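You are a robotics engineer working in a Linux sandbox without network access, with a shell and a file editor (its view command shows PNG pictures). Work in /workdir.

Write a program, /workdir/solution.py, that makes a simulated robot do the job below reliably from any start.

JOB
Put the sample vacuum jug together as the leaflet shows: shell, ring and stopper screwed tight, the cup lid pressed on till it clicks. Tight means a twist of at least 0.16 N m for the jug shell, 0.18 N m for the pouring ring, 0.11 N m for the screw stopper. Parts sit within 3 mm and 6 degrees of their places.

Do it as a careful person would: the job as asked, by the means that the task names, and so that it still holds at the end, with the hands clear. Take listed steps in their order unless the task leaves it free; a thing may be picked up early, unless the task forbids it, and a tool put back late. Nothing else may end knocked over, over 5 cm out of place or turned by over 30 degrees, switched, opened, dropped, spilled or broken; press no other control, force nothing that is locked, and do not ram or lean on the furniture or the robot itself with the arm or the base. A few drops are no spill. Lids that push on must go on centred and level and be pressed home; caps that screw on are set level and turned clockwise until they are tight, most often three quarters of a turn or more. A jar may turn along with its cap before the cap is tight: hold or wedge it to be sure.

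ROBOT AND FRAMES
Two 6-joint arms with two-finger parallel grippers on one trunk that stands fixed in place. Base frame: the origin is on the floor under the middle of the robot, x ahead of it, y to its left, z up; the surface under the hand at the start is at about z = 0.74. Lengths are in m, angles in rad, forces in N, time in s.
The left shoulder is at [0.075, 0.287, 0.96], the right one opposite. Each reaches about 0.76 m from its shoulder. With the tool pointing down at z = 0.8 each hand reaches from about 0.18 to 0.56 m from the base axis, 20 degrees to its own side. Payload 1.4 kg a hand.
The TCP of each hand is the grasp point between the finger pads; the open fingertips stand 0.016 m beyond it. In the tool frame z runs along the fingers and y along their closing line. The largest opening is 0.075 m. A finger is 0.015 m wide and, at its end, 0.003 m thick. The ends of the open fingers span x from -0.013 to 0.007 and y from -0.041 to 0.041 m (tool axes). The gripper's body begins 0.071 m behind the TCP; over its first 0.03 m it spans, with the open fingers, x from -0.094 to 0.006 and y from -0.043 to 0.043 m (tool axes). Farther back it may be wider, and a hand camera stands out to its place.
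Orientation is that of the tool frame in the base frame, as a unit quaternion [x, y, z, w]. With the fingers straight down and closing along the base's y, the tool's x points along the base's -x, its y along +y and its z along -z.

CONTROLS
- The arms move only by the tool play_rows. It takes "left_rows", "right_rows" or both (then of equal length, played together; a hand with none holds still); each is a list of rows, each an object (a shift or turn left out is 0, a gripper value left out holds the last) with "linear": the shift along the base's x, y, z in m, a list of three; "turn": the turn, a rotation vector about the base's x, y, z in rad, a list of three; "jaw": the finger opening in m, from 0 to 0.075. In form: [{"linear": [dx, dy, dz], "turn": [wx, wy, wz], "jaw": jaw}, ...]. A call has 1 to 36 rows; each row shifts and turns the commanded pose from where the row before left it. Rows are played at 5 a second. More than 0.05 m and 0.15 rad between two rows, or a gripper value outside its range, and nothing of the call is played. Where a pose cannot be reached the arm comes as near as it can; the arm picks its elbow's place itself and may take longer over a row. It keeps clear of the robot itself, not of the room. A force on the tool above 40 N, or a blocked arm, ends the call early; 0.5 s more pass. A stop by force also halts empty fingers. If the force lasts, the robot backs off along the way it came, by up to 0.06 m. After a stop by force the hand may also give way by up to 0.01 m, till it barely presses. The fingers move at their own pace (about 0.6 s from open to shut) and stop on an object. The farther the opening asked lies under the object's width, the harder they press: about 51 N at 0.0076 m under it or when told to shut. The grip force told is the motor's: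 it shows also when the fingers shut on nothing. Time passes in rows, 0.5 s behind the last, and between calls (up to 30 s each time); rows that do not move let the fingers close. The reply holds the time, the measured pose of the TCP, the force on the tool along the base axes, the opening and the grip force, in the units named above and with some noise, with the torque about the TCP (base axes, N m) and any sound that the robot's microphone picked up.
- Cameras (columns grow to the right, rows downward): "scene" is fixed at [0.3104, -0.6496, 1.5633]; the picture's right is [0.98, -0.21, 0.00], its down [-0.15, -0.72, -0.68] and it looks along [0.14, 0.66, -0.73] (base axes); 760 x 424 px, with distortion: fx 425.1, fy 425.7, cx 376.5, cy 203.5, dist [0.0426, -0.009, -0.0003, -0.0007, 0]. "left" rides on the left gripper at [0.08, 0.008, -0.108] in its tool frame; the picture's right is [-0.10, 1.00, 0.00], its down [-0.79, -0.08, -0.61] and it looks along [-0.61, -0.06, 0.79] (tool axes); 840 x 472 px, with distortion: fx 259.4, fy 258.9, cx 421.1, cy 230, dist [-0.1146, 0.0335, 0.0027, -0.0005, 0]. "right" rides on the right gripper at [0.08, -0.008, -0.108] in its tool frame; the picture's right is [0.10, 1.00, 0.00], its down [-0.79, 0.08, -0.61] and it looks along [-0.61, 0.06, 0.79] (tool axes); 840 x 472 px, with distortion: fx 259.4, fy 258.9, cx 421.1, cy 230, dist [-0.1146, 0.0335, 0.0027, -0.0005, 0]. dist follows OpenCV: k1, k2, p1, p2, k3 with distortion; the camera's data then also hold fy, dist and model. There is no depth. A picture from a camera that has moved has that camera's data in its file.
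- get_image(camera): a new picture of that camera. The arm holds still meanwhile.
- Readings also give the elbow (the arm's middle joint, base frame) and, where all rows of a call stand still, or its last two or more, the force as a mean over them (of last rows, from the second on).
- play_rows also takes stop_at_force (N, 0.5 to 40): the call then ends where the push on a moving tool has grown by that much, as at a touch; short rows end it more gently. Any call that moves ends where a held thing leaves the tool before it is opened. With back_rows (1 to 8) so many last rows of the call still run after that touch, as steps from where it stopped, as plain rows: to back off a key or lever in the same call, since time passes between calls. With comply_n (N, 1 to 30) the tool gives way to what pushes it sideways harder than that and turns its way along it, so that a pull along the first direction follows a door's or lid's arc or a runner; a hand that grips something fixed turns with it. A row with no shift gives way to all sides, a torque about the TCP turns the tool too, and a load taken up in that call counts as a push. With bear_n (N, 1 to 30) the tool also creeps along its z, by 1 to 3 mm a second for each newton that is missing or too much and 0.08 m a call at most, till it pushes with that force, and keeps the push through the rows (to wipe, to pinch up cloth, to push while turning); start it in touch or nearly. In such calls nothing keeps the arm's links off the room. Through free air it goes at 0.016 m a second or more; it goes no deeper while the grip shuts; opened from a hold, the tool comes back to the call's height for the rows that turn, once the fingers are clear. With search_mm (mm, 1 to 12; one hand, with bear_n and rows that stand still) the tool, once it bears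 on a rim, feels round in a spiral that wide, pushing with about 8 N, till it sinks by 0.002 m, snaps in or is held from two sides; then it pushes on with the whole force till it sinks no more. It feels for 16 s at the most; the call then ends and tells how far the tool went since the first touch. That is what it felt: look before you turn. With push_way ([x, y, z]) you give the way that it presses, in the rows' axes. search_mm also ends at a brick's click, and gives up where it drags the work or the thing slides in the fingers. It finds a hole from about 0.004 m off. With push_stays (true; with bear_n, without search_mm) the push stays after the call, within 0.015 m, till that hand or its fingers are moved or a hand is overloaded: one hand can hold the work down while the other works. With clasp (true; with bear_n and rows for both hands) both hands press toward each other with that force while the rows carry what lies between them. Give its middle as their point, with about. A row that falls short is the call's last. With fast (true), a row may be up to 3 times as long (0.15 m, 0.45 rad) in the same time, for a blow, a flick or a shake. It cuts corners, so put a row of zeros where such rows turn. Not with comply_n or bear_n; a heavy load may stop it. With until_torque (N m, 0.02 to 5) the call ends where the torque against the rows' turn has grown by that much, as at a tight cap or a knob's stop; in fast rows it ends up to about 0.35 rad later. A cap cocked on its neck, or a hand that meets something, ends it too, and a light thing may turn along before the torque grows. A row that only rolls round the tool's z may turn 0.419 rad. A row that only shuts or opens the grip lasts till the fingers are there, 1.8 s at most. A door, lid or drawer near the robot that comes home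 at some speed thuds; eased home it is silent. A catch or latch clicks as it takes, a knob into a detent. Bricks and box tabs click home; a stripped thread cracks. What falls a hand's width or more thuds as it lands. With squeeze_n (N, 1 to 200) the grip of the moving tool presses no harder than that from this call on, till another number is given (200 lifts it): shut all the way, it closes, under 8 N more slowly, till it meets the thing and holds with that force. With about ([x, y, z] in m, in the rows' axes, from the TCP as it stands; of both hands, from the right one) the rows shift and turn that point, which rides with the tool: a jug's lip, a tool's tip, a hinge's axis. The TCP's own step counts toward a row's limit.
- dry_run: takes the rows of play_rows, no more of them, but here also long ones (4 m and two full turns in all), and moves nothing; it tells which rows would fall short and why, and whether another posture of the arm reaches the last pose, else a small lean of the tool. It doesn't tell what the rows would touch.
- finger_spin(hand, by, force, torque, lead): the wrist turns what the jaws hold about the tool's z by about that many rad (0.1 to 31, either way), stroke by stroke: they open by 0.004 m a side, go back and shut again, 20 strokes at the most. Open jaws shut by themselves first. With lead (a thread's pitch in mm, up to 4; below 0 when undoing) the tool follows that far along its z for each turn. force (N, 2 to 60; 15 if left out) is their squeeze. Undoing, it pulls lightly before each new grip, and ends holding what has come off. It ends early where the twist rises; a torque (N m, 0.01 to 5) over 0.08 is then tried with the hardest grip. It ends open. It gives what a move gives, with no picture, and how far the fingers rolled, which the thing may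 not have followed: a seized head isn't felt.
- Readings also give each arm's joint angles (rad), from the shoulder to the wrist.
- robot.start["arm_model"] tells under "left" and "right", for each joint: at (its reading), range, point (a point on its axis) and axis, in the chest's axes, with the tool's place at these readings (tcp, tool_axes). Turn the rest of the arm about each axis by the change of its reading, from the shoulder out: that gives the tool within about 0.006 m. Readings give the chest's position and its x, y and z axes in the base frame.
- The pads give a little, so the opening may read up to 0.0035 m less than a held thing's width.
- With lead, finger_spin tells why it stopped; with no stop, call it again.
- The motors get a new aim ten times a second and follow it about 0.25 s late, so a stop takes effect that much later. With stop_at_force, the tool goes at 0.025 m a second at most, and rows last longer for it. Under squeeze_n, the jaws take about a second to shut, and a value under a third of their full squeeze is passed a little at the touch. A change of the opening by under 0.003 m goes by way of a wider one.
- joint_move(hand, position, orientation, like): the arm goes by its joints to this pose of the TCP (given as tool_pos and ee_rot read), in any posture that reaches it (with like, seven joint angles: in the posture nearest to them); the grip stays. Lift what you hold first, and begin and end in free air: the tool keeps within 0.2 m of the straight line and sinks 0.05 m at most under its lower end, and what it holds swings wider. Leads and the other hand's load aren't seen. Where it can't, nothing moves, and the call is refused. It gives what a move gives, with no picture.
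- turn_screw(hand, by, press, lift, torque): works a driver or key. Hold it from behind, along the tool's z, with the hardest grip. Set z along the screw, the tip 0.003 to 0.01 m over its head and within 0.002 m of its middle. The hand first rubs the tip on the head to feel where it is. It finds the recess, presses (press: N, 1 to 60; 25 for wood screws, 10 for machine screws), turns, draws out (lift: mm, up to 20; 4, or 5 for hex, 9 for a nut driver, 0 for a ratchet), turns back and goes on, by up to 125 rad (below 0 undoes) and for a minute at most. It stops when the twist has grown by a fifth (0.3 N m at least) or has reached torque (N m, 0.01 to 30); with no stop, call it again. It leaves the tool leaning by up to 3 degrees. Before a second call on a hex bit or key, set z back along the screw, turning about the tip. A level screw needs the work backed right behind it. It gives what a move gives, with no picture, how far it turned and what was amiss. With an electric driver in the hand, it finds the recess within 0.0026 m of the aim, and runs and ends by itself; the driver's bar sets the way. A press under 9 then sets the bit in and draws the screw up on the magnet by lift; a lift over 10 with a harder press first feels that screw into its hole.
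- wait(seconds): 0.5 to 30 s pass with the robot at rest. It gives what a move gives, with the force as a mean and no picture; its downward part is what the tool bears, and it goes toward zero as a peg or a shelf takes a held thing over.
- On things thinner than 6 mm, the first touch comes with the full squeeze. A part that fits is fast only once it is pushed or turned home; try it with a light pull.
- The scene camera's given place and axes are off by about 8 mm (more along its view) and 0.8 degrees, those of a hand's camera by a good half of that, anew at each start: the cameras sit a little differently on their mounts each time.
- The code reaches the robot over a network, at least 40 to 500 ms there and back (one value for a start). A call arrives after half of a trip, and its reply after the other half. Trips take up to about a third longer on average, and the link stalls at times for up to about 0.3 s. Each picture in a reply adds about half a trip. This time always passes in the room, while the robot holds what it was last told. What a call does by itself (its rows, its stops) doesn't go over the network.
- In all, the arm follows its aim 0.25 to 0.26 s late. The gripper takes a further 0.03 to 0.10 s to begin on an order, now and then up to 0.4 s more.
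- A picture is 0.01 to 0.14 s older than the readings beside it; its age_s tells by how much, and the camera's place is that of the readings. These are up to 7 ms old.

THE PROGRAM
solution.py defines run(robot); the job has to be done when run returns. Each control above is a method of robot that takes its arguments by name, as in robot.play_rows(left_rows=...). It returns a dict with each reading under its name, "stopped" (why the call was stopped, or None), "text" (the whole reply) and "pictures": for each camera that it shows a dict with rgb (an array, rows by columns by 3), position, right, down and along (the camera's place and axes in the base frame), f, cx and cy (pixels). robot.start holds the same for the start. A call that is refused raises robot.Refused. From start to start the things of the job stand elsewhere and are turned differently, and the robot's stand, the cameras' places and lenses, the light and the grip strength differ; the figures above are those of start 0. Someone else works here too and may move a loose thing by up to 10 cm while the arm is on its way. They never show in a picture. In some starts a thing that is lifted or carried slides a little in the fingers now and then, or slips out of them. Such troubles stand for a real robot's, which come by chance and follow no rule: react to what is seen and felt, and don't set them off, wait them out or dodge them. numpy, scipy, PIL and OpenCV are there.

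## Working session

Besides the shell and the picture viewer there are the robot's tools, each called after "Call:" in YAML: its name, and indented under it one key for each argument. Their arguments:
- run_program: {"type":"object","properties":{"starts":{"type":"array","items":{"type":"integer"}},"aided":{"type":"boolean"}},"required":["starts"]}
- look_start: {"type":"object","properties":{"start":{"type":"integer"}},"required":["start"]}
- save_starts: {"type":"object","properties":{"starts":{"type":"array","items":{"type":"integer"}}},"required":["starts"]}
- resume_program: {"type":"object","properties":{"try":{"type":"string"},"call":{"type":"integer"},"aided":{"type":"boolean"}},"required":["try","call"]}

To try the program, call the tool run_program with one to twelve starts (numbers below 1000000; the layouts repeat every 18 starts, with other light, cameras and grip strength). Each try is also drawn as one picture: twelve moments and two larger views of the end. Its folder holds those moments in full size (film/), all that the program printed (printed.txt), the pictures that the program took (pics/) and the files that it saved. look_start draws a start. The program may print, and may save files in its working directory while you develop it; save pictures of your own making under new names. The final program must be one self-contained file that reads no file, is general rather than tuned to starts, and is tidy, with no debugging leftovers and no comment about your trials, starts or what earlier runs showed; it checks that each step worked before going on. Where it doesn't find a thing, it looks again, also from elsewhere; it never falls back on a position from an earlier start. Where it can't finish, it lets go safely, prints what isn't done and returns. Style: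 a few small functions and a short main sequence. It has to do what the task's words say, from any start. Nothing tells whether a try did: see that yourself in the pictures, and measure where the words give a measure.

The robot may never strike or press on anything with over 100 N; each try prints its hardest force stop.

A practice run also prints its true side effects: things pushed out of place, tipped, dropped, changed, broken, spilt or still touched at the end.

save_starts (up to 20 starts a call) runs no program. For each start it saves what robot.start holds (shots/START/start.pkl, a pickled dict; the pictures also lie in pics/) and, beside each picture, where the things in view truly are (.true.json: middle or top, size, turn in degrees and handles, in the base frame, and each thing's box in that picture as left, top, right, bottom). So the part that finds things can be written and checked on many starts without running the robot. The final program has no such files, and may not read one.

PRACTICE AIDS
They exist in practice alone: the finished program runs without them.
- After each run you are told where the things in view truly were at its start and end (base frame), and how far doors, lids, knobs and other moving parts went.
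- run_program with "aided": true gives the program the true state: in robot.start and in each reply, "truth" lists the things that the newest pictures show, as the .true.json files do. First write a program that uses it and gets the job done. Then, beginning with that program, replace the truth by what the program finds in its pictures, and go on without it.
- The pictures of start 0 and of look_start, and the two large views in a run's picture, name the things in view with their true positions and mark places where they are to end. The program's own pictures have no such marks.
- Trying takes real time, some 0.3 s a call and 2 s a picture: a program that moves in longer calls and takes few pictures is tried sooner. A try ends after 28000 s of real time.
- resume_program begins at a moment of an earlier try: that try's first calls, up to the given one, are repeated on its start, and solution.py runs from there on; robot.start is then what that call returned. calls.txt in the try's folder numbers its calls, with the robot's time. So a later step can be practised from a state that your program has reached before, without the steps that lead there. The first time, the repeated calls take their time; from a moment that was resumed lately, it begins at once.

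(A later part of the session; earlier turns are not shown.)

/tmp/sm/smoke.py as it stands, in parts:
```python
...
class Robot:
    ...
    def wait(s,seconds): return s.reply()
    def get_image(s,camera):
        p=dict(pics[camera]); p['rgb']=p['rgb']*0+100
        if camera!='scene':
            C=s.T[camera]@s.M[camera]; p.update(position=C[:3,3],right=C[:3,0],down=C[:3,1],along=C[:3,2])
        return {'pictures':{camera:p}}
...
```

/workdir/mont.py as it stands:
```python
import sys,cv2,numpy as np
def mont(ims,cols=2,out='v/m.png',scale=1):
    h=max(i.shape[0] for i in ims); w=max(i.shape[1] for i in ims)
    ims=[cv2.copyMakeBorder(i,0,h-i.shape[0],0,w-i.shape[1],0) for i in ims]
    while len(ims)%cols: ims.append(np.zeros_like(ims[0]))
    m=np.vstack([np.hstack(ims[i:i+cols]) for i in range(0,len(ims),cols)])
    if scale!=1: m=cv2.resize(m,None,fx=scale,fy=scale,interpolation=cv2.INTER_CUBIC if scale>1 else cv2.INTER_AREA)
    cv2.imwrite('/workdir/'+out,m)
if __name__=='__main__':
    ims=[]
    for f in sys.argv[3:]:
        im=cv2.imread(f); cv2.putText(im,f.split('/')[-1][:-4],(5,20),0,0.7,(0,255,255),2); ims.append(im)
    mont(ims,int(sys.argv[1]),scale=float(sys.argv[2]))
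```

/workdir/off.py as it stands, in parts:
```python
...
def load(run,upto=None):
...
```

```bash
cd /workdir && cat src/h_main.py; cat src/b_things.py
```

```text
# ---------------------------------------------------------------- the job

STEPS = ["base", *SEATS]
BY_SIZE = ["shell", "base", "cushion", "cup", "liner", "ring", "stopper", "handle", "seal"]
MOST_TROUBLES = 20


def survey(bench, aside):
    """Pictures of the table from both hands, with the shoulders turned aside from their usual angles."""
    views = []
    for arm in bench.arms:
        for q in SURVEY:
            arm.swing([q + (aside, 0, 0, 0, 0, 0)], jaw=0.075, rest=1)
            views.append(arm.look())
        arm.swing([PARKED])
    return views


def calibrate(bench, aside):
    """Finds the board and the parts, and from them the errors of the arms and their cameras."""
    for arm in bench.arms:
        arm.swing([PARKED])
    views = survey(bench, aside)
    for arm in bench.arms:
        own = [view for view in views if view.arm is arm]
        balance(arm, own)
        fit_mount(arm, own)
    board = rough_calibration(views, bench.arms)
    if adjust(views, {board: doubt((20, 20, 0), (0, 0, 5))}, (24, 12, 6, 3), arms=bench.arms)[board] < SEEN:
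        raise Trouble("the work board is not seen clearly")
    bench.board = board
    locate(bench, views)
    doubts = {part: doubt((5, 5, 0), 0) if lean(part.pose) < 1e-3 else doubt((3, 3, 2), 2) for part in bench.parts.values()}
    adjust(views, {board: doubt((5, 5, 0), (0, 0, 1)), **doubts}, (6, 3, 3), arms=bench.arms)
    log("board", [arm.errors[:6] / DEG for arm in bench.arms]) #D
    for part in bench.parts.values(): log(part.name, off_truth(part)) #D
    keep("survey", views, bench) #D


def locate_jug(bench, views):
    """Finds the jug by its tallest part; a part that no longer stands is struck off it, with all that came later."""
    while bench.jug:
        tallest = max(bench.jug, key=lambda part: part.height)
        before, others = tallest.pose, [thing for thing in bench.things if thing not in bench.jug]
        match = best_fit(tallest, [before], views, bench.things, tilt=1)
        if match < FOUND:
            match = find(tallest, views, others, (before - bench.jug[0].pose)[2, 3])
        log("jug", tallest.name, round(match, 2), gap(before, tallest.pose)[:3] / MM, off_truth(tallest)) #D
        if match > FOUND - 0.1 and lean(tallest.pose) < 8 * DEG:
            step, tallest.pose = carry(tallest.pose, tallest.middle) - carry(before, tallest.middle), before
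            bench.move_jug(step)
            return find_bow(bench, views)
        del bench.jug[bench.jug.index(tallest):]
        bench.fastened = [part for part in bench.fastened if part in bench.jug]


def look_on_jug(bench, name, views, least):
    """Counts a part that is missing, or was last over the jug, as mounted if it shows on its seat better than on the table."""
    part = bench.parts.get(name) or Thing(name, bench.jug[-1].pose)
    if bench.over_jug(part.pose):
        lead, rest = np.array(SEATS[name][2:]) * MM
        poses = [raised(seat_of(bench, part), height) for height in (0, 0.7 * rest, lead)] + [part.pose] * (name in bench.parts)
        match = best_fit(part, poses, views, bench.things, tilt=3)
        log("on jug?", part.name, round(match, 2), gap(seat_of(bench, part), part.pose)[:3] / MM, off_truth(part)) #D
        if match > least and seated(bench, part) and find(Thing(name), views, bench.things) < max(match, FOUND):
            bench.parts[name] = part
            bench.jug.append(part)


def locate(bench, views, least=FOUND):
    """Brings the places of the jug and of the loose parts up to date; a part that is not found has none."""
    locate_jug(bench, views)
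    if bench.jug and needs_fastening(bench, bench.jug[-1].name):
        bench.jug.pop()
    due = STEPS[len(bench.jug):][:1]
    if due and bench.jug:
        look_on_jug(bench, due[0], views, least)
    lost = {name: Thing(name) for name in BY_SIZE if name not in bench.parts}
    for name, part in list(bench.parts.items()):
        if part not in bench.jug and (name in due or best_fit(part, [part.pose], views, bench.things) < FOUND + 0.05):
            lost[name] = bench.parts.pop(name)
    for name in sorted(lost, key=BY_SIZE.index):
        if find(lost[name], views, bench.things) > least:
            bench.parts[name] = lost[name]
        log("find", name, name in bench.parts, name in bench.parts and off_truth(lost[name])) #D
    for part in bench.parts.values():
        if part not in bench.jug:
            come_to_rest(part, bench.board)
    keep("locate", views, bench) #D


def withdraw(bench):
    """Puts back what the hands still hold and takes them clear of the work."""
    reply = bench.robot.wait(seconds=1)
    for arm in bench.arms:
        arm.read(reply)
    for arm in bench.arms if bench.board else ():
        if arm.held and arm.width > 0.5 * MM:
            put_back(bench, arm)
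        arm.held = None
        if bench.clearance(arm, arm.q, arm.width) < 0.012:
            with contextlib.suppress(Trouble):
                release(bench, arm)
        bench.travel(arm, PARKED)


def take_stock(bench, aside):
    """Finds where everything is; while a part is missing it looks again from elsewhere."""
    if bench.board is None:
        calibrate(bench, aside)
    else:
        withdraw(bench)
        locate(bench, survey(bench, aside))
    for farther, least in ((0.22, FOUND - 0.05), (-0.22, FOUND - 0.1)):
        if len(bench.parts) < len(STEPS):
            locate(bench, survey(bench, farther), least)


def needs_fastening(bench, name):
    return name in (*TIGHT, "cup") and bench.parts.get(name) not in bench.fastened


def assemble(bench):
    """Does the leaflet's steps that are still to do."""
    for name in STEPS:
        if name not in bench.parts:
            raise Trouble(f"the {name} is not found")
        if bench.parts[name] not in bench.jug:
            mount(bench, bench.parts[name])
            checkpoint(name + "_on", bench) #D
        if needs_fastening(bench, name):
            fasten(bench, bench.parts[name])
            checkpoint(name + "_fast", bench) #D


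def run(robot):
    bench = Bench(robot)
    for attempt in range(MOST_TROUBLES):
        try:
            take_stock(bench, RANDOM.uniform(-0.1, 0.1) if attempt else 0)
            checkpoint(f"stock{attempt}", bench) #D
            assemble(bench)
            print("The jug is put together.")
            return
        except (Trouble, robot.Refused) as trouble:
            print(f"Trouble: {trouble}.")
            log("TROUBLE", trouble); checkpoint(f"trouble{attempt}", bench) #D
            if attempt >= 8: break #D
    with contextlib.suppress(Trouble, robot.Refused):
        withdraw(bench)
    print("Not done:", ", ".join(name for name in STEPS if bench.parts.get(name) not in bench.jug or needs_fastening(bench, name)))


# ---------------------------------------------------------------- the things and their shapes

TABLE_Z, BOARD_Z = 0.740, 0.749
BOARD_HALF = np.array([0.16, 0.44])
PLATFORM_X, PLATFORM_Z = 0.164, 0.864  # the upper front edge of the robot's platform
FIXTURES = {"post": (-0.010, -0.190), "socket": (-0.125, -0.275)}  # on the board, from its middle

# Sections of the turned shapes: (radius, height) in mm, counter-clockwise.
SECTIONS = {
    "base": [(0, 0), (51, 0.6), (51, 9.5), (46, 9.5), (46, 19.9), (43.4, 22), (43.2, 3.1), (7.7, 3.1), (6.6, 8.1), (0, 8.1)],
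    "cushion": [(8.6, 0), (29, 0), (29, 13), (26.9, 13), (26.9, 8), (8.6, 8)],
    "liner": [(0, 0), (23, 0), (40, 18), (40, 98.7), (22.7, 124.6), (17.3, 124.6), (17.3, 159.7), (15, 160), (15, 110), (0, 110)],
    "seal": [(18.3, 0), (22.4, 0), (22.4, 11.8), (18.3, 11.8)],
    "shell": [(47.5, 0), (50.3, 0), (50.3, 104.8), (46.9, 112), (43.5, 119), (30.3, 138.7), (25.8, 138.7), (25.8, 167.4),
              (23, 168.2), (23, 139), (47.5, 104)],
    "handle": [(26.8, 0), (31.1, 0), (31.1, 14.1), (26.8, 14.1)],
    "ring": [(26.5, 0), (29.5, 0), (29.5, 20), (22, 20), (20.8, 30), (16.5, 30), (15.6, 16.5), (26.5, 16.5)],
    "stopper": [(0, 0), (13.6, 0), (13.6, 28.4), (19.3, 28.4), (18.7, 44.4), (0, 46)],
    "cup": [(23, 0), (27.3, 0), (27.1, 33.4), (0, 34), (0, 31), (23, 31)],
    "post": [(0, 0), (50.2, 0), (50.2, 22), (30.7, 22), (30.7, 95), (25.3, 95), (25.3, 111), (0, 111)],
    "socket": [(14, 0), (20, 0), (20, 12), (14, 12)],
}
REVERSIBLE = ("cushion", "ring", "stopper", "cup")  # short parts that can land on their side or their head
BOW = np.array([(31, 0, 7), (70, 0, 7), (80.2, 0, -36), (75.5, 0, -75.3), (60, 0, -85)]) * MM
BOW_RADIUS = 6.1 * MM
COLOURS = {"base": "teal", "cushion": "red", "liner": "grey", "seal": "grey", "shell": "teal", "handle": "teal",
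           "ring": "grey", "stopper": "black", "cup": "teal"}


class Turned:
    """A solid of revolution about the z axis of its frame."""

    def __init__(self, section, frame=np.eye(4)):
        self.corners, self.frame = np.array(section, float) * MM, frame
        self.sides = np.roll(self.corners, -1, 0) - self.corners
        self.ways = unit(self.sides)
        self.normals = self.ways[:, ::-1] * (1, -1)
        self.radius, self.height = self.corners.max(0)

    def hides(self, points, eye):
        """Which of the points lie behind the solid, seen from eye."""
        back = inverse(self.frame)
        p = carry(back, points)
        ray = carry(back, eye) - p
        rise = np.where(np.abs(self.sides[:, 1]) < 1e-6, 1e-6, self.sides[:, 1])
        slope, above = self.sides[:, 0] / rise, p[:, 2:] - self.corners[:, 1]
        r0, r1 = self.corners[:, 0] + slope * above, slope * ray[:, 2:]
        a = (ray[:, :2] ** 2).sum(1)[:, None] - r1 * r1
        b = (p[:, :2] * ray[:, :2]).sum(1)[:, None] - r0 * r1
        square = b * b - a * ((p[:, :2] ** 2).sum(1)[:, None] - r0 * r0)
        t = (np.sqrt(np.maximum(square, 0)) * np.array([-1, 1])[:, None, None] - b) / (a + 1e-30)
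        along = (above + t * ray[:, 2:]) / rise
        return ((square > 0) & (t > 0) & (t < 1) & (along >= 0) & (along <= 1)).any((0, 2))

    def outline(self, eye, step):
        """Points on the rims and flanks seen from eye, with their tangents and outward normals."""
        x, y, z = carry(inverse(self.frame), eye)
        facing, rows = np.arctan2(y, x), []
        for i, (corner, side, way, normal) in enumerate(zip(self.corners, self.sides, self.ways, self.normals)):
            if corner[0] > 0 and way @ self.ways[i - 1] < 0.85:
                angles = facing + np.linspace(0, 2 * np.pi, max(8, int(2 * np.pi * corner[0] / step)), endpoint=False)
                rows.append(np.c_[angles, np.tile([*corner, 0, 0, 1, *unit(normal + self.normals[i - 1])], (len(angles), 1))])
            graze = (normal @ corner - normal[1] * z) / (normal[0] * np.hypot(x, y) + 1e-12)
            if normal[0] > 1e-3 and abs(graze) < 1:
                count = max(1, int(np.linalg.norm(side) / step))
                spots = corner + ((np.arange(count) + 0.5) / count)[:, None] * side
                for angle in facing + np.arccos(graze) * np.array([1, -1]):
                    rows.append(np.c_[np.full(count, angle), spots, np.tile([*way, 0, *normal], (count, 1))])
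        angle, r, h, tr, th, around, nr, nh = np.vstack(rows).T[:, :, None]
        out = np.c_[np.cos(angle), np.sin(angle), 0 * angle]
        axes = self.frame[:3, :3].T
        return (carry(self.frame, r * out + h * UP), (tr * out + th * UP + around * np.cross(UP, out)) @ axes,
                (nr * out + nh * UP) @ axes)

    def skin(self, step):
        """Points spread over the surface."""
        rings = [corner + side * f for corner, side in zip(self.corners, self.sides)
                 for f in np.arange(0, 1, step / np.linalg.norm(side))]
        return carry(self.frame, np.array([(r * np.cos(a), r * np.sin(a), h) for r, h in rings
                                           for a in np.linspace(0, 2 * np.pi, max(6, int(2 * np.pi * r / step)), endpoint=False)]))

    def distance(self, points):
        """Distance of points from the surface, below zero inside."""
        p = carry(inverse(self.frame), points)
        rel = np.c_[np.hypot(p[:, 0], p[:, 1]), p[:, 2]][:, None] - self.corners
        along = np.clip((rel * self.sides).sum(2) / (self.sides ** 2).sum(1), 0, 1)
        apart = np.linalg.norm(rel - along[..., None] * self.sides, axis=2)
        apart[:, (self.corners[:, 0] == 0) & (self.sides[:, 0] == 0)] = 1
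        level = rel[..., 1] / np.where(self.sides[:, 1] == 0, 1e-12, self.sides[:, 1])
        inside = ((level >= 0) & (level < 1) & (level * self.sides[:, 0] > rel[..., 0])).sum(1) % 2
        return apart.min(1) * (1 - 2 * inside)


def rod(start, end, radius):
    length = np.linalg.norm(end - start) / MM
    return Turned([(0, 0), (radius / MM, 0), (radius / MM, length), (0, length)], aligned(shift(*start), unit(end - start)))


class Thing:
    """A rigid thing: its solids and, once found, its pose (origin in the middle of its foot)."""

    def __init__(self, name, pose=None):
        self.name, self.pose, self.picked_at = name, pose, None
        self.solids = [Turned(SECTIONS[name])]
        self.radius, self.height = self.solids[0].radius, self.solids[0].height
        if name == "handle":
            self.solids += [rod(a, b, BOW_RADIUS) for a, b in zip(BOW, BOW[1:])]
        self.skins = [solid.skin(self.radius / 3.5) for solid in self.solids]
        self.skin = np.vstack(self.skins)
        self.middle = (self.skin.min(0) + self.skin.max(0)) / 2
        self.size = np.linalg.norm(self.skin - self.middle, axis=1).max()

    def pieces(self, pose=None):
        """Sets of points whose hulls cover the thing."""
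        return [carry(self.pose if pose is None else pose, skin) for skin in self.skins]

    def hides(self, points, eye, pose=None):
        back = inverse(self.pose if pose is None else pose)
        return np.any([solid.hides(carry(back, points), carry(back, eye)) for solid in self.solids], 0)

    def outline(self, eye, step, pose):
        parts = [solid.outline(carry(inverse(pose), eye), step) for solid in self.solids]
        parts[1:] = [[a[np.abs(part[1] @ solid.frame[:3, 2]) > 0.9] for a in part] for part, solid in zip(parts[1:], self.solids[1:])]
        points, tangents, normals = (np.vstack(column) for column in zip(*parts))
        seen = ~self.hides(carry(pose, points + 0.3 * MM * normals), eye, pose)
        return carry(pose, points[seen]), tangents[seen] @ pose[:3, :3].T

    def distance(self, points, pose=None):
        """Distance of points from the surface; a lower bound for those that are far off."""
        local = carry(inverse(self.pose if pose is None else pose), points)
        apart = np.linalg.norm(local - self.middle, axis=1) - self.size
        near = apart < 0.08
        if near.any():
            apart[near] = np.min([solid.distance(local[near]) for solid in self.solids], 0)
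        return apart


class Balls:
    """Balls, as rows of x, y, z and radius, that stand in a camera's way."""

    def __init__(self, rows):
        self.middles, self.radii = rows[:, :3], rows[:, 3]

    def hides(self, points, eye):
        along = np.clip(unit(points - eye) @ (self.middles - eye).T, 0, None)
        inside = self.radii ** 2 - ((self.middles - eye) ** 2).sum(1) + along ** 2
        return ((inside > 0) & (along - np.sqrt(np.abs(inside)) < np.linalg.norm(points - eye, axis=1)[:, None])).any(1)


class Group:
    """Things that move as one, with its origin at pose."""

    def __init__(self, pose, things):
        self.pose, self.members = pose, [(thing, inverse(pose) @ thing.pose) for thing in things]

    def pieces(self):
        return [piece for thing, place in self.members for piece in thing.pieces(self.pose @ place)]

    def hides(self, points, eye, pose=None):
        pose = self.pose if pose is None else pose
        return np.any([thing.hides(points, eye, pose @ place) for thing, place in self.members], 0)

    def contours(self, eye, step, pose):
        return [thing.outline(eye, step, pose @ place) for thing, place in self.members]

    def outline(self, eye, step, pose):
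        points, tangents = (np.vstack(column) for column in zip(*self.contours(eye, step, pose)))
        seen = ~self.hides(points + 3 * MM * unit(eye - points), eye, pose)
        return points[seen], tangents[seen]


class Board(Group):
    """The work board with its two wooden fixtures and its surroundings; the origin is the middle of its top."""
    name = "board" #D

    def __init__(self, pose):
        super().__init__(pose, [Thing(name, pose @ shift(*place)) for name, place in FIXTURES.items()])

    def margins(self):
        """Sets of points whose hulls cover the leaflet, the tub and the board's edges."""
        def box(low, high):
            return np.array(list(itertools.product(*np.linspace(low, high, 7).T)))

        leaflet = box((0.172, -0.185, -0.009), (0.18, 0.27, 0.265))
        leaflet[:, 0] += 0.7 * (leaflet[:, 2] + 0.009)
        corners = np.c_[BOARD_HALF * [(-1, -1), (1, -1), (1, 1), (-1, 1), (-1, -1)], np.zeros(5)]
        edges = [box(a - 0.009 * UP, b) for ends in itertools.pairwise(corners) for a, b in itertools.pairwise(np.linspace(*ends, 16))]
        return [carry(self.pose, points) for points in (leaflet, box((-0.35, -0.7, 0), (-0.08, -0.47, 0.09)), *edges)]

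    def contours(self, eye, step, pose):
        lines = super().contours(eye, step, pose)
        corners = carry(pose, np.c_[BOARD_HALF * [(-1, -1), (1, -1), (1, 1), (-1, 1)], np.zeros(4)])
        for a, b in zip(corners, np.roll(corners, -1, 0)):
            points, way = np.linspace(a, b, int(np.linalg.norm(b - a) / step / 1.5)), unit(b - a)
            for drop in (0, BOARD_Z - TABLE_Z)[:1 + ((eye - a) @ np.cross(way, UP) > 0.05)]:
                lines.append((points - drop * UP, np.tile(way, (len(points), 1))))
        return lines

    def hides(self, points, eye, pose=None):
        x, _, z = (points - eye).T
        below_edge = (eye[0] < PLATFORM_X) & (z * (PLATFORM_X - eye[0]) < x * (PLATFORM_Z - eye[2])) & (points[:, 2] < PLATFORM_Z)
        return super().hides(points, eye, pose) | below_edge

    def inside(self, points):
        """How far points lie within the board's edge, seen from above."""
        return (BOARD_HALF - np.abs(carry(inverse(self.pose), points)[..., :2])).min(-1)

    def on_table(self, points):
        """Which points lie over the part of the table that is in reach."""
        x, y, _ = carry(inverse(self.pose), points).T
        return (points[:, 0] > 0.18) & (x > -0.39) & (x < 0.19) & (y > -0.56) & (y < 0.62)

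    def floor(self, points):
        return np.where(self.inside(points) > 0, BOARD_Z, TABLE_Z)

    def ground(self, points):
        """Distance from the table and the board's plate."""
        return np.minimum(points[:, 2] - TABLE_Z, np.maximum(-self.inside(points), points[:, 2] - BOARD_Z))

    def distance(self, points):
        """Distance from the fixtures, the leaflet behind the board, the tub beside it and the robot's platform and mast."""
        x, y, z = (carry(inverse(self.pose), points) + (BOARD_Z - TABLE_Z) * UP).T
        leaflet = np.max([(0.172 + 0.7 * z - x) / 1.22, np.abs(y - 0.04) - 0.23, z - 0.27], 0)
        tub = np.max([y + 0.467, x + 0.075, z - 0.1], 0)
        platform = np.maximum(points[:, 0] - PLATFORM_X, points[:, 2] - PLATFORM_Z)
        mast = np.hypot(points[:, 0], points[:, 1]) - 0.025
        fixtures = [thing.distance(points, self.pose @ place) for thing, place in self.members]
        return np.min([leaflet, tub, platform, mast, *fixtures], 0)
```

```bash
cd /workdir && P=runs/025_start90210/pics && python3 mont.py 2 0.9 $P/145_left.png $P/170_left.png $P/174_left.png $P/183_left.png $P/194_left.png $P/196_left.png && python3 - <<'E'
import json,numpy as np
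for n in ['145','170','174','183','194','196']:
    d=json.load(open(f'runs/025_start90210/pics/{n}_left.json'))
    print(n,{k:(np.round(v,3).tolist() if isinstance(v,list) else v) for k,v in d.items() if k in('position','along','clock','age_s')})
E
ls runs/025_start90210/film; cat src/d_arm.py
```

```text
145 {'position': [0.218, 0.093, 0.862], 'along': [0.339, -0.748, -0.57], 'age_s': 0.055}
170 {'position': [0.216, 0.099, 0.891], 'along': [0.329, -0.742, -0.584], 'age_s': 0.042}
174 {'position': [0.318, 0.642, 0.874], 'along': [0.825, 0.386, -0.412], 'age_s': 0.037}
183 {'position': [0.361, 0.616, 0.884], 'along': [0.794, 0.447, -0.411], 'age_s': 0.037}
194 {'position': [0.208, 0.473, 1.113], 'along': [0.692, -0.031, -0.722], 'age_s': 0.041}
196 {'position': [0.37, 0.489, 1.111], 'along': [0.768, -0.123, -0.629], 'age_s': 0.048}
00_0s.png
01_52s.png
02_165s.png
03_348s.png
04_581s.png
05_931s.png
06_1344s.png
07_1656s.png
08_2041s.png
09_2829s.png
10_3482s.png
11_4191s.png
# ---------------------------------------------------------------- one arm

def balls(places, radius):
    return np.c_[np.array(list(places), float), np.full(len(places), radius)] * MM


# The arm as balls (x, y, z, radius), in the frames of its links.
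FINGER_BALLS = np.vstack([balls([(x, 1.5, z) for x, z in ((5, 14), (0, 14), (-5, 14), (5, 7), (-3, 5), (-11, 6))], 1.8),
                          balls([(x, 3.2, z) for x, z in ((3.5, -2), (-6, -3), (-15, -3), (3.5, -11), (-9, -12), (-23, -12))], 3.5),
                          balls([(x, 7, -25) for x in (1, -14, -30)], 6.5), balls([(x, 10, -40) for x in (-2, -22, -42)], 10),
                          balls([(x, 14, -60) for x in (-4, -30, -55, -80)], 14)])
GRIPPER_BALLS = np.vstack([balls(list(itertools.product((-10, -44, -78), (-34, 0, 34), [-82])), 21),
                           balls([(-44, 0, z) for z in (-110, -140, -170, -195)], 36),
                           balls([(x, 0, -119) for x in (0, 20, 40, 60)], 11)])
CAMERA_BALLS = balls([(0, 0, -12)], 21)
WRIST_BALLS = balls([(-58, 0, 0), (-78, 0, 0), (-45, 0, -40)], 42)
LINK_BALLS = balls([(0, 0, z) for z in range(0, 260, 42)], 48)
COLUMN_BALLS = balls([(0, 0, z) for z in range(760, 980, 40)], 60)
STIFFNESS = np.array([80, 80, 80, 10, 10, 10])  # of the joints, N m / rad


class Arm:
    """One arm. Poses are true ones: the calibrated errors of its readings are allowed for."""

    def __init__(self, robot, name):
        self.robot, self.name, self.side = robot, name, SIDE[name]
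        self.held, self.grip, self.gain, self.heard = None, None, np.ones(3), ""
        self.read(robot.start)
        self.command, self.trim = self.reading, np.zeros(6)
        self.given_mount = self.seen_mount = inverse(self.reading) @ camera_pose(robot.start["pictures"][name])
        self.set_errors(np.zeros(len(ARM_DOUBT)))
        self.finder = View(self, robot.start["pictures"][name])

    def set_errors(self, errors):
        home = np.array([0, 0.4, 1.8, 0.94, np.pi / 2, 0])
        self.errors = errors
        tilted = nudged(np.eye(4), np.r_[0, 0, 0, errors[15:] + FOOT_TILT, 0])
        drift = (tilted @ links(self.side, home + errors[:6] + sag(home))[-1] - links(self.side, home)[-1])[:3, 3]
        self.foot = shift(*(errors[6:9] - drift)) @ tilted
        self.mount = nudged(np.eye(4), errors[9:15]) @ self.seen_mount

    def read(self, reply):
        self.reply = reply
        self.heard += str(reply.get("heard") or "")
        self.reading = shift(*reply[self.name + "_tool_pos"])
        rough = links(self.side, np.delete(reply[self.name + "_joint angles"], 2))[-1]
        self.reading[:3, :3] = rough[:3, :3]
        self.q = joints_for(self.side, self.reading)
        self.width = reply[self.name + "_width"]
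        self.force, self.moment = np.array(reply[self.name + "_contact_force"]), np.array(reply[self.name + "_moment"])

    def tool_at(self, q):
        return self.foot @ links(self.side, q + self.errors[:6] + sag(q))[-1]

    @property
    def tool(self):
        return self.tool_at(self.q)

    def joints(self, tool):
        q = joints_for(self.side, inverse(self.foot) @ tool) - self.errors[:6]
        return q - sag(q)

    def slack(self, tool):
        """How far (rad) the arm is from its joint limits, from being straight and from folding over its shoulder."""
        q = self.joints(tool)
        true = q + self.errors[:6]
        return min((np.minimum(q, true) - JOINT_LOW).min(), (JOINT_HIGH - np.maximum(q, true)).min(),
                   (q[2] - FOREARM_BEND - 0.18) / 2, 8 * (outreach(q) - 0.06))

    def body(self, q, width):
        """The arm at joint angles q as three sets of balls: its gripper, its wrist and forearm, and the rest."""
        shoulder, elbow, _, hand, tool = (self.foot @ link for link in links(self.side, q + self.errors[:6] + sag(q)))
        fingers = [(FINGER_BALLS + (0, width / 2, 0, 0)) * (1, side, 1, 1) for side in (1, -1)]
        gripper, camera, wrist, forearm, upper_arm, column = (np.c_[carry(frame, group[:, :3]), group[:, 3]] for frame, group in (
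            (tool, np.vstack([*fingers, GRIPPER_BALLS])), (tool @ self.given_mount, CAMERA_BALLS), (hand, WRIST_BALLS),
            (elbow, LINK_BALLS), (shoulder, LINK_BALLS), (shift(0.06, 0.3 * self.side), COLUMN_BALLS)))
        return np.vstack([gripper, camera]), np.vstack([wrist, forearm]), np.vstack([upper_arm, column])

    def play(self, commands, jaw=None, rest=0):
        """Plays commanded poses as rows, then some rows at rest."""
        rows = []
        for command in commands:
            step, self.command = gap(self.command, command), command
            rows.append({"linear": step[:3].tolist(), "turn": step[3:].tolist()})
        rows += [{} for _ in range(rest)]
        if jaw is not None:
            rows[0]["jaw"] = float(np.clip(jaw, 0, 0.075))
        for first in range(0, len(rows), 36):
            self.read(self.robot.play_rows(**{self.name + "_rows": rows[first:first + 36]}))
            if self.reply.get("heard"): log("HEARD", self.reply["heard"]) #D
            if self.held:
                self.held.pose = self.tool @ self.grip
            if self.reply["stopped"] or commands and "out of reach" in self.reply["text"]:
                self.command, self.trim = self.reading, np.zeros(6)
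                log("STOP", self.reply["text"].split("\n")[:2], self.q) #D
                raise Trouble(f"the {self.name} arm was stopped: {self.reply['stopped'] or 'a pose is out of reach'}")

    def swing(self, waypoints, pace=1.0, **options):
        """Goes through the joint angles in waypoints on straight lines in joint space."""
        commands, q = [], joints_for(self.side, self.command)
        for goal in waypoints:
            fine = [links(self.side, q + (goal - q) * f)[-1] for f in np.linspace(0, 1, 9)]
            steps = np.array([gap(a, b) for a, b in zip(fine, fine[1:])])
            size = max(np.linalg.norm(steps[:, :3], axis=1).max() / 0.042, np.linalg.norm(steps[:, 3:], axis=1).max() / 0.13)
            commands += [links(self.side, q + (goal - q) * f)[-1] for f in np.linspace(0, 1, int(8 * size / pace) + 2)[1:]]
            commands.append(commands[-1])
            q = goal
        self.trim = np.zeros(6)
        self.play(commands, **options)

    def aim(self, tool, press=0.0):
        """The command that, with the trim found so far, holds the tool pose and presses down by some newtons."""
        q = self.joints(nudged(tool, self.trim))
        levers = np.array([links(self.side, q + step)[-1][2, 3] - links(self.side, q - step)[-1][2, 3] for step in np.eye(6) * 1e-4]) / 2e-4
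        return links(self.side, q - press * levers / STIFFNESS)[-1]

    def glide(self, tool, step=0.02, press=0.0, **options):
        """Goes straight to the tool pose."""
        move = gap(self.command, self.aim(tool, press))
        count = 1 + int(max(np.linalg.norm(move[:3]) / step, np.linalg.norm(move[3:]) / 0.1))
        self.play([nudged(self.command, move * (i + 1) / count) for i in range(count)], **options)

    def miss(self, tool, point):
        """The step still to go to the tool pose, for a point in the tool's frame."""
        return gap(self.tool @ shift(*point), tool @ shift(*point))

    def servo(self, tool, point, tolerance, limit=0.02):
        """Goes to the tool pose and trims the command, by limit at most, until the point is there; returns the miss."""
        bounds = self.trim + np.outer([-1, 1], np.repeat([limit, limit / 0.2], 3))
        for attempt in range(13):
            self.glide(tool)
            miss = self.miss(tool, point)
            crooked = np.linalg.norm(miss[3:]) > 0.5 * DEG and attempt < 4
            if np.linalg.norm(miss[:3]) < tolerance * (1 + attempt / 8) and not crooked or attempt == 12:
                return miss
            twist = miss[3:] * crooked
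            self.trim = np.clip(self.trim + 0.65 * np.r_[miss[:3] - np.cross(twist, tool[:3, :3] @ point), twist], *bounds)

    def preview(self, q):
        """A view, only good for telling what would be in the picture at joint angles q."""
        self.finder.q = q
        return self.finder

    def look(self):
        return View(self, self.robot.get_image(camera=self.name)["pictures"][self.name])
```

View /workdir/v/m.png

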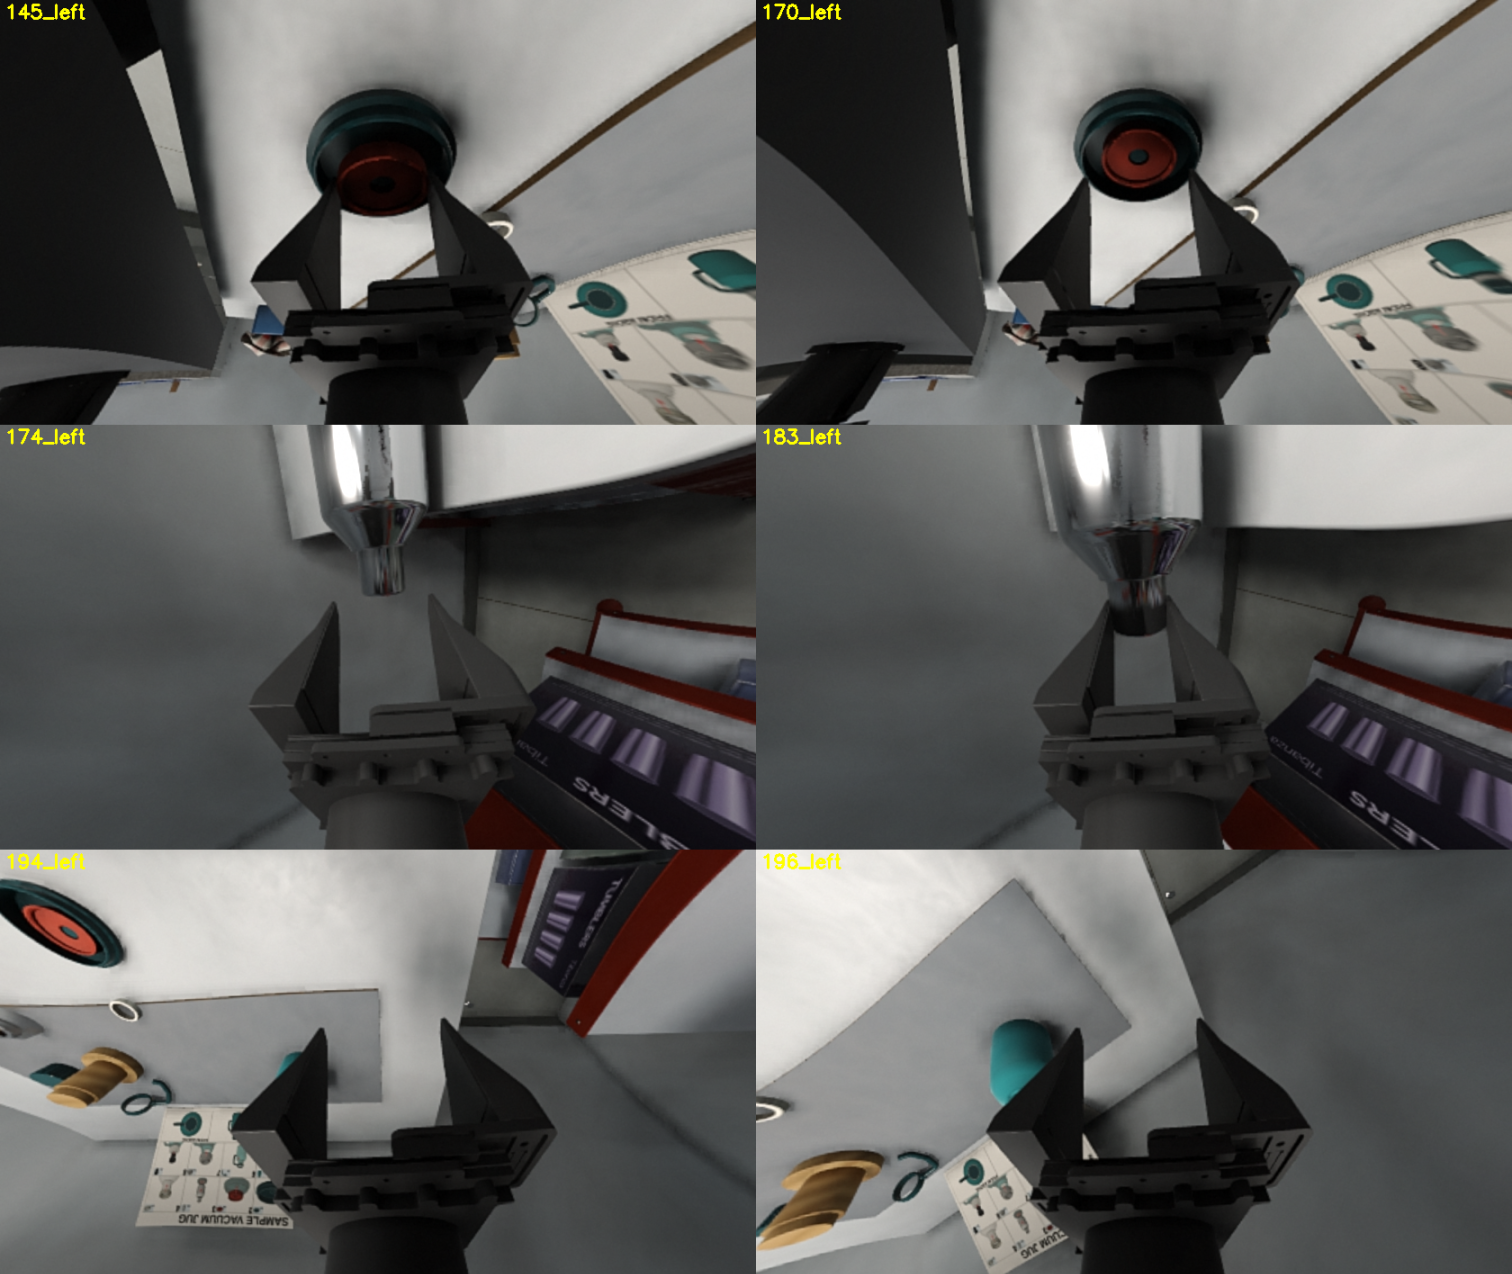

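```bash
cd /workdir
cat > solution.py <<'E'
def run(robot):
    print(robot.start["text"])
    print(robot.start.get("truth"))
    for cam in ("scene", "left"):
        r = robot.get_image(camera=cam)
        print([t for t in r.get("truth", []) if "liner" in str(t)])
    print(robot.wait(seconds=2)["text"])
    r = robot.get_image(camera="scene")
    print([t for t in r.get("truth", []) if "liner" in str(t)])
E
```

```text
(no output)
```

Call:
resume_program:
  try: "025_start90210"
  call: 159
  aided: true

```text
start 90210: the program ran to its end; ended at 308 s after 4 calls; force stops 0; side effects: vj liner broken; picture: runs/026_start90210/film.png
truly, at the start (base frame, m): rubber cushion middle [0.37, 0.209, 0.751], turned 59.0 degrees; silvered glass liner middle [0.49, 0.599, 0.779], turned 2.0 degrees; neck seal middle [0.403, -0.027, 0.755], turned -89.0 degrees; jug handle middle [0.635, -0.157, 0.771], turned 72.0 degrees; jug shell middle [0.58, 0.285, 0.833], turned -13.0 degrees; pouring ring middle [0.425, -0.253, 0.764], turned -62.0 degrees; screw stopper middle [0.455, -0.384, 0.772], turned -45.0 degrees; cup lid middle [0.565, -0.312, 0.766], turned -76.0 degrees; tea towel middle [0.323, -0.497, 0.78], its own corners [[0.295, -0.464, 0.745], [0.418, -0.542, 0.745], [0.387, -0.458, 0.745], [0.222, -0.471, 0.745]], 17% lying open; blue towel tub middle [0.34, -0.515, 0.767], turned -90.0 degrees; jug base middle [0.505, 0.02, 0.76], turned -90.0 degrees; grey work board middle [0.555, 0.02, 0.8], turned -90.0 degrees
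truly, at the end (base frame, m): rubber cushion middle [0.274, -0.002, 0.75], turned 29.0 degrees; silvered glass liner middle [-0.973, 7.783, -59.963], turned 113.0 degrees; neck seal middle [0.403, -0.027, 0.755], turned -89.0 degrees; jug handle middle [0.635, -0.157, 0.771], turned 72.0 degrees; jug shell middle [0.58, 0.285, 0.833], turned -13.0 degrees; pouring ring middle [0.425, -0.253, 0.764], turned -62.0 degrees; screw stopper middle [0.455, -0.384, 0.772], turned -45.0 degrees; cup lid middle [0.565, -0.312, 0.766], turned -76.0 degrees; tea towel middle [0.323, -0.497, 0.78], its own corners [[0.295, -0.464, 0.745], [0.418, -0.542, 0.745], [0.387, -0.458, 0.745], [0.222, -0.471, 0.745]], 17% lying open; blue towel tub middle [0.34, -0.515, 0.767], turned -90.0 degrees
-89.0, 'tilt': 0, 'foot_top_z': [0.749, 0.761]}, {'name': 'jug handle', 'centre': [0.635, -0.157, 0.771], 'size': [0.118, 0.062, 0.105], 'yaw': 72.0, 'tilt': 90, 'foot_top_z': [0.723, 0.819]}, {'name': 'jug shell', 'centre': [0.58, 0.285, 0.833], 'size': [0.101, 0.101, 0.168], 'yaw': -13.0, 'tilt': 0, 'foot_top_z': [0.749, 0.917]}, {'name': 'pouring ring', 'centre': [0.425, -0.253, 0.764], 'size': [0.059, 0.059, 0.03], 'yaw': -62.0, 'tilt': 0, 'foot_top_z': [0.749, 0.779]}, {'name': 'screw stopper', 'centre': [0.455, -0.384, 0.772], 'size': [0.038, 0.038, 0.046], 'yaw': -45.0, 'tilt': 0, 'foot_top_z': [0.749, 0.795]}, {'name': 'cup lid', 'centre': [0.565, -0.312, 0.766], 'size': [0.054, 0.054, 0.034], 'yaw': -76.0, 'tilt': 0, 'foot_top_z': [0.749, 0.783]}, {'name': 'tea towel', 'centre': [0.323, -0.497, 0.78], 'corners': [[0.403, -0.467, 0.745], [0.201, -0.462, 0.789], [0.193, -0.485, 0.797], [0.442, -0.525, 0.756]], 'top_z': 0.832, 'own_corners': [[0.295, -0.464, 0.745], [0.418, -0.542, 0.745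], [0.387, -0.458, 0.745], [0.222, -0.471, 0.745]], 'lies_open': 0.17}, {'name': 'blue towel tub', 'centre': [0.34, -0.515, 0.767], 'size': [0.14, 0.26, 0.055], 'yaw': -90.0, 'tilt': 0, 'foot_top_z': [0.74, 0.795]}]
[{'name': 'silvered glass liner', 'centre': [0.748, 0.64, 0.778], 'size': [0.08, 0.08, 0.16], 'yaw': 19.0, 'tilt': 94, 'foot_top_z': [0.721, 0.835]}]
[{'name': 'silvered glass liner', 'centre': [0.764, 0.663, 0.756], 'size': [0.08, 0.08, 0.16], 'yaw': -18.0, 'tilt': 126, 'foot_top_z': [0.665, 0.847]}]
clock: 308.0
left_tool_pos: [0.4804, 0.5504, 0.8463]
left_ee_rot: [-0.538, 0.716, -0.376, 0.237]
left_contact_force: [0.2, -0.7, -0.4]
left_mean force: [-0.07, -0.11, 0.13]
left_moment: [-0.01, 0.02, -0.01]
left_width: 0.0
left_grasp_force: 41.1
left_joint angles: [-0.831, 0.813, 0.0, 1.543, 0.335, 0.737, 0.661]
left_elbow: [0.203, 0.4559, 1.141]
right_tool_pos: [0.2016, -0.5169, 1.0191]
right_ee_rot: [0.251, 0.963, -0.058, 0.075]
right_contact_force: [-0.1, -0.1, -0.6]
right_mean force: [0.09, -0.22, 0.11]
right_moment: [0.0, -0.03, -0.02]
right_width: 0.075
right_grasp_force: 0.1
right_joint angles: [-0.925, -0.063, 0.0, 1.717, 1.297, 1.567, -0.415]
right_elbow: [0.062, -0.303, 1.2229]
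chest position: [0.0001, 0.0002, 0.9601]
chest axes: [[1.0, 0.0, 0.0], [0.0, 1.0, 0.0], [0.0, 0.0, 1.0]]
heard: crash
[{'name': 'silvered glass liner', 'centre': [-0.973, 7.783, -59.963], 'size': [0.08, 0.08, 0.16], 'yaw': 113.0, 'tilt': 63, 'foot_top_z': [-60.046, -59.88]}]
```

```bash
cd /workdir && cp tidy_v1.py solution.py && ls -d runs/026* && ls runs/026*/pics runs/026*/film
```

```text
runs/026_start90210
runs/026_start90210/film:
00_0s.png
01_19s.png
02_30s.png
03_52s.png
04_92s.png
05_113s.png
06_126s.png
07_183s.png
08_207s.png
09_242s.png
10_292s.png
11_308s.png

runs/026_start90210/pics:
186_scene.json
186_scene.png
187_left.json
187_left.png
189_scene.json
189_scene.png
```

```bash
cd /workdir && head -c 1800 runs/026_start90210/printed.txt; R=runs/026_start90210; python3 mont.py 2 1 $R/pics/186_scene.png $R/pics/187_left.png $R/film/10_292s.png $R/film/11_308s.png
```

```text
clock: 305.1
left_tool_pos: [0.4804, 0.5502, 0.8462]
left_ee_rot: [-0.538, 0.716, -0.376, 0.237]
left_contact_force: [0.1, -0.9, 0.3]
left_moment: [0.03, 0.01, -0.02]
left_width: 0.0
left_grasp_force: 41.1
left_joint angles: [-0.831, 0.813, 0.0, 1.543, 0.335, 0.737, 0.661]
left_elbow: [0.203, 0.4559, 1.141]
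right_tool_pos: [0.2017, -0.517, 1.0191]
right_ee_rot: [0.251, 0.963, -0.058, 0.075]
right_contact_force: [-0.4, -0.4, 0.1]
right_moment: [-0.04, -0.01, -0.03]
right_width: 0.075
right_grasp_force: 0.2
right_joint angles: [-0.925, -0.063, 0.0, 1.717, 1.297, 1.567, -0.415]
right_elbow: [0.062, -0.303, 1.2229]
left joints allow a turn about the tool's z of: [2.793, -1.396]
chest position: [0.0001, 0.0002, 0.9601]
chest axes: [[1.0, 0.0, 0.0], [0.0, 1.0, 0.0], [0.0, 0.0, 1.0]]
stopped in row 8 (left hand): the held thing left the tool; the commanded pose is now the measured one
[{'name': 'rubber cushion', 'centre': [0.274, -0.002, 0.75], 'size': [0.058, 0.058, 0.013], 'yaw': 29.0, 'tilt': 0, 'foot_top_z': [0.744, 0.757]}, {'name': 'silvered glass liner', 'centre': [0.74, 0.636, 0.779], 'size': [0.08, 0.08, 0.16], 'yaw': 20.0, 'tilt': 93, 'foot_top_z': [0.732, 0.826]}, {'name': 'neck seal', 'centre': [0.403, -0.027, 0.755], 'size': [0.045, 0.045, 0.012], 'yaw': -89.0, 'tilt': 0, 'foot_top_z': [0.749, 0.761]}, {'name': 'jug handle', 'centre': [0.635, -0.157, 0.771], 'size': [0.118, 0.062, 0.105], 'yaw': 72.0, 'tilt': 90, 'foot_top_z': [0.723, 0.819]}, {'name': 'jug shell', 'centre': [0.58, 0.285, 0.833], 'size': [0.101, 0.101, 0.168], 'yaw': -13.0, 'tilt': 0, 'foot_top_z': [0.749, 0.917]}, {'name': 'pouring ring', 'centre': [0.425, -0.253, 0.764], 'size': [0.059, 0.059, 0.03], 'yaw': -62.0, 'tilt': 0, 'foot_top_z': [0.749, 0.779]}, {'name': 'screw stopper', 'centre': [0.4
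```

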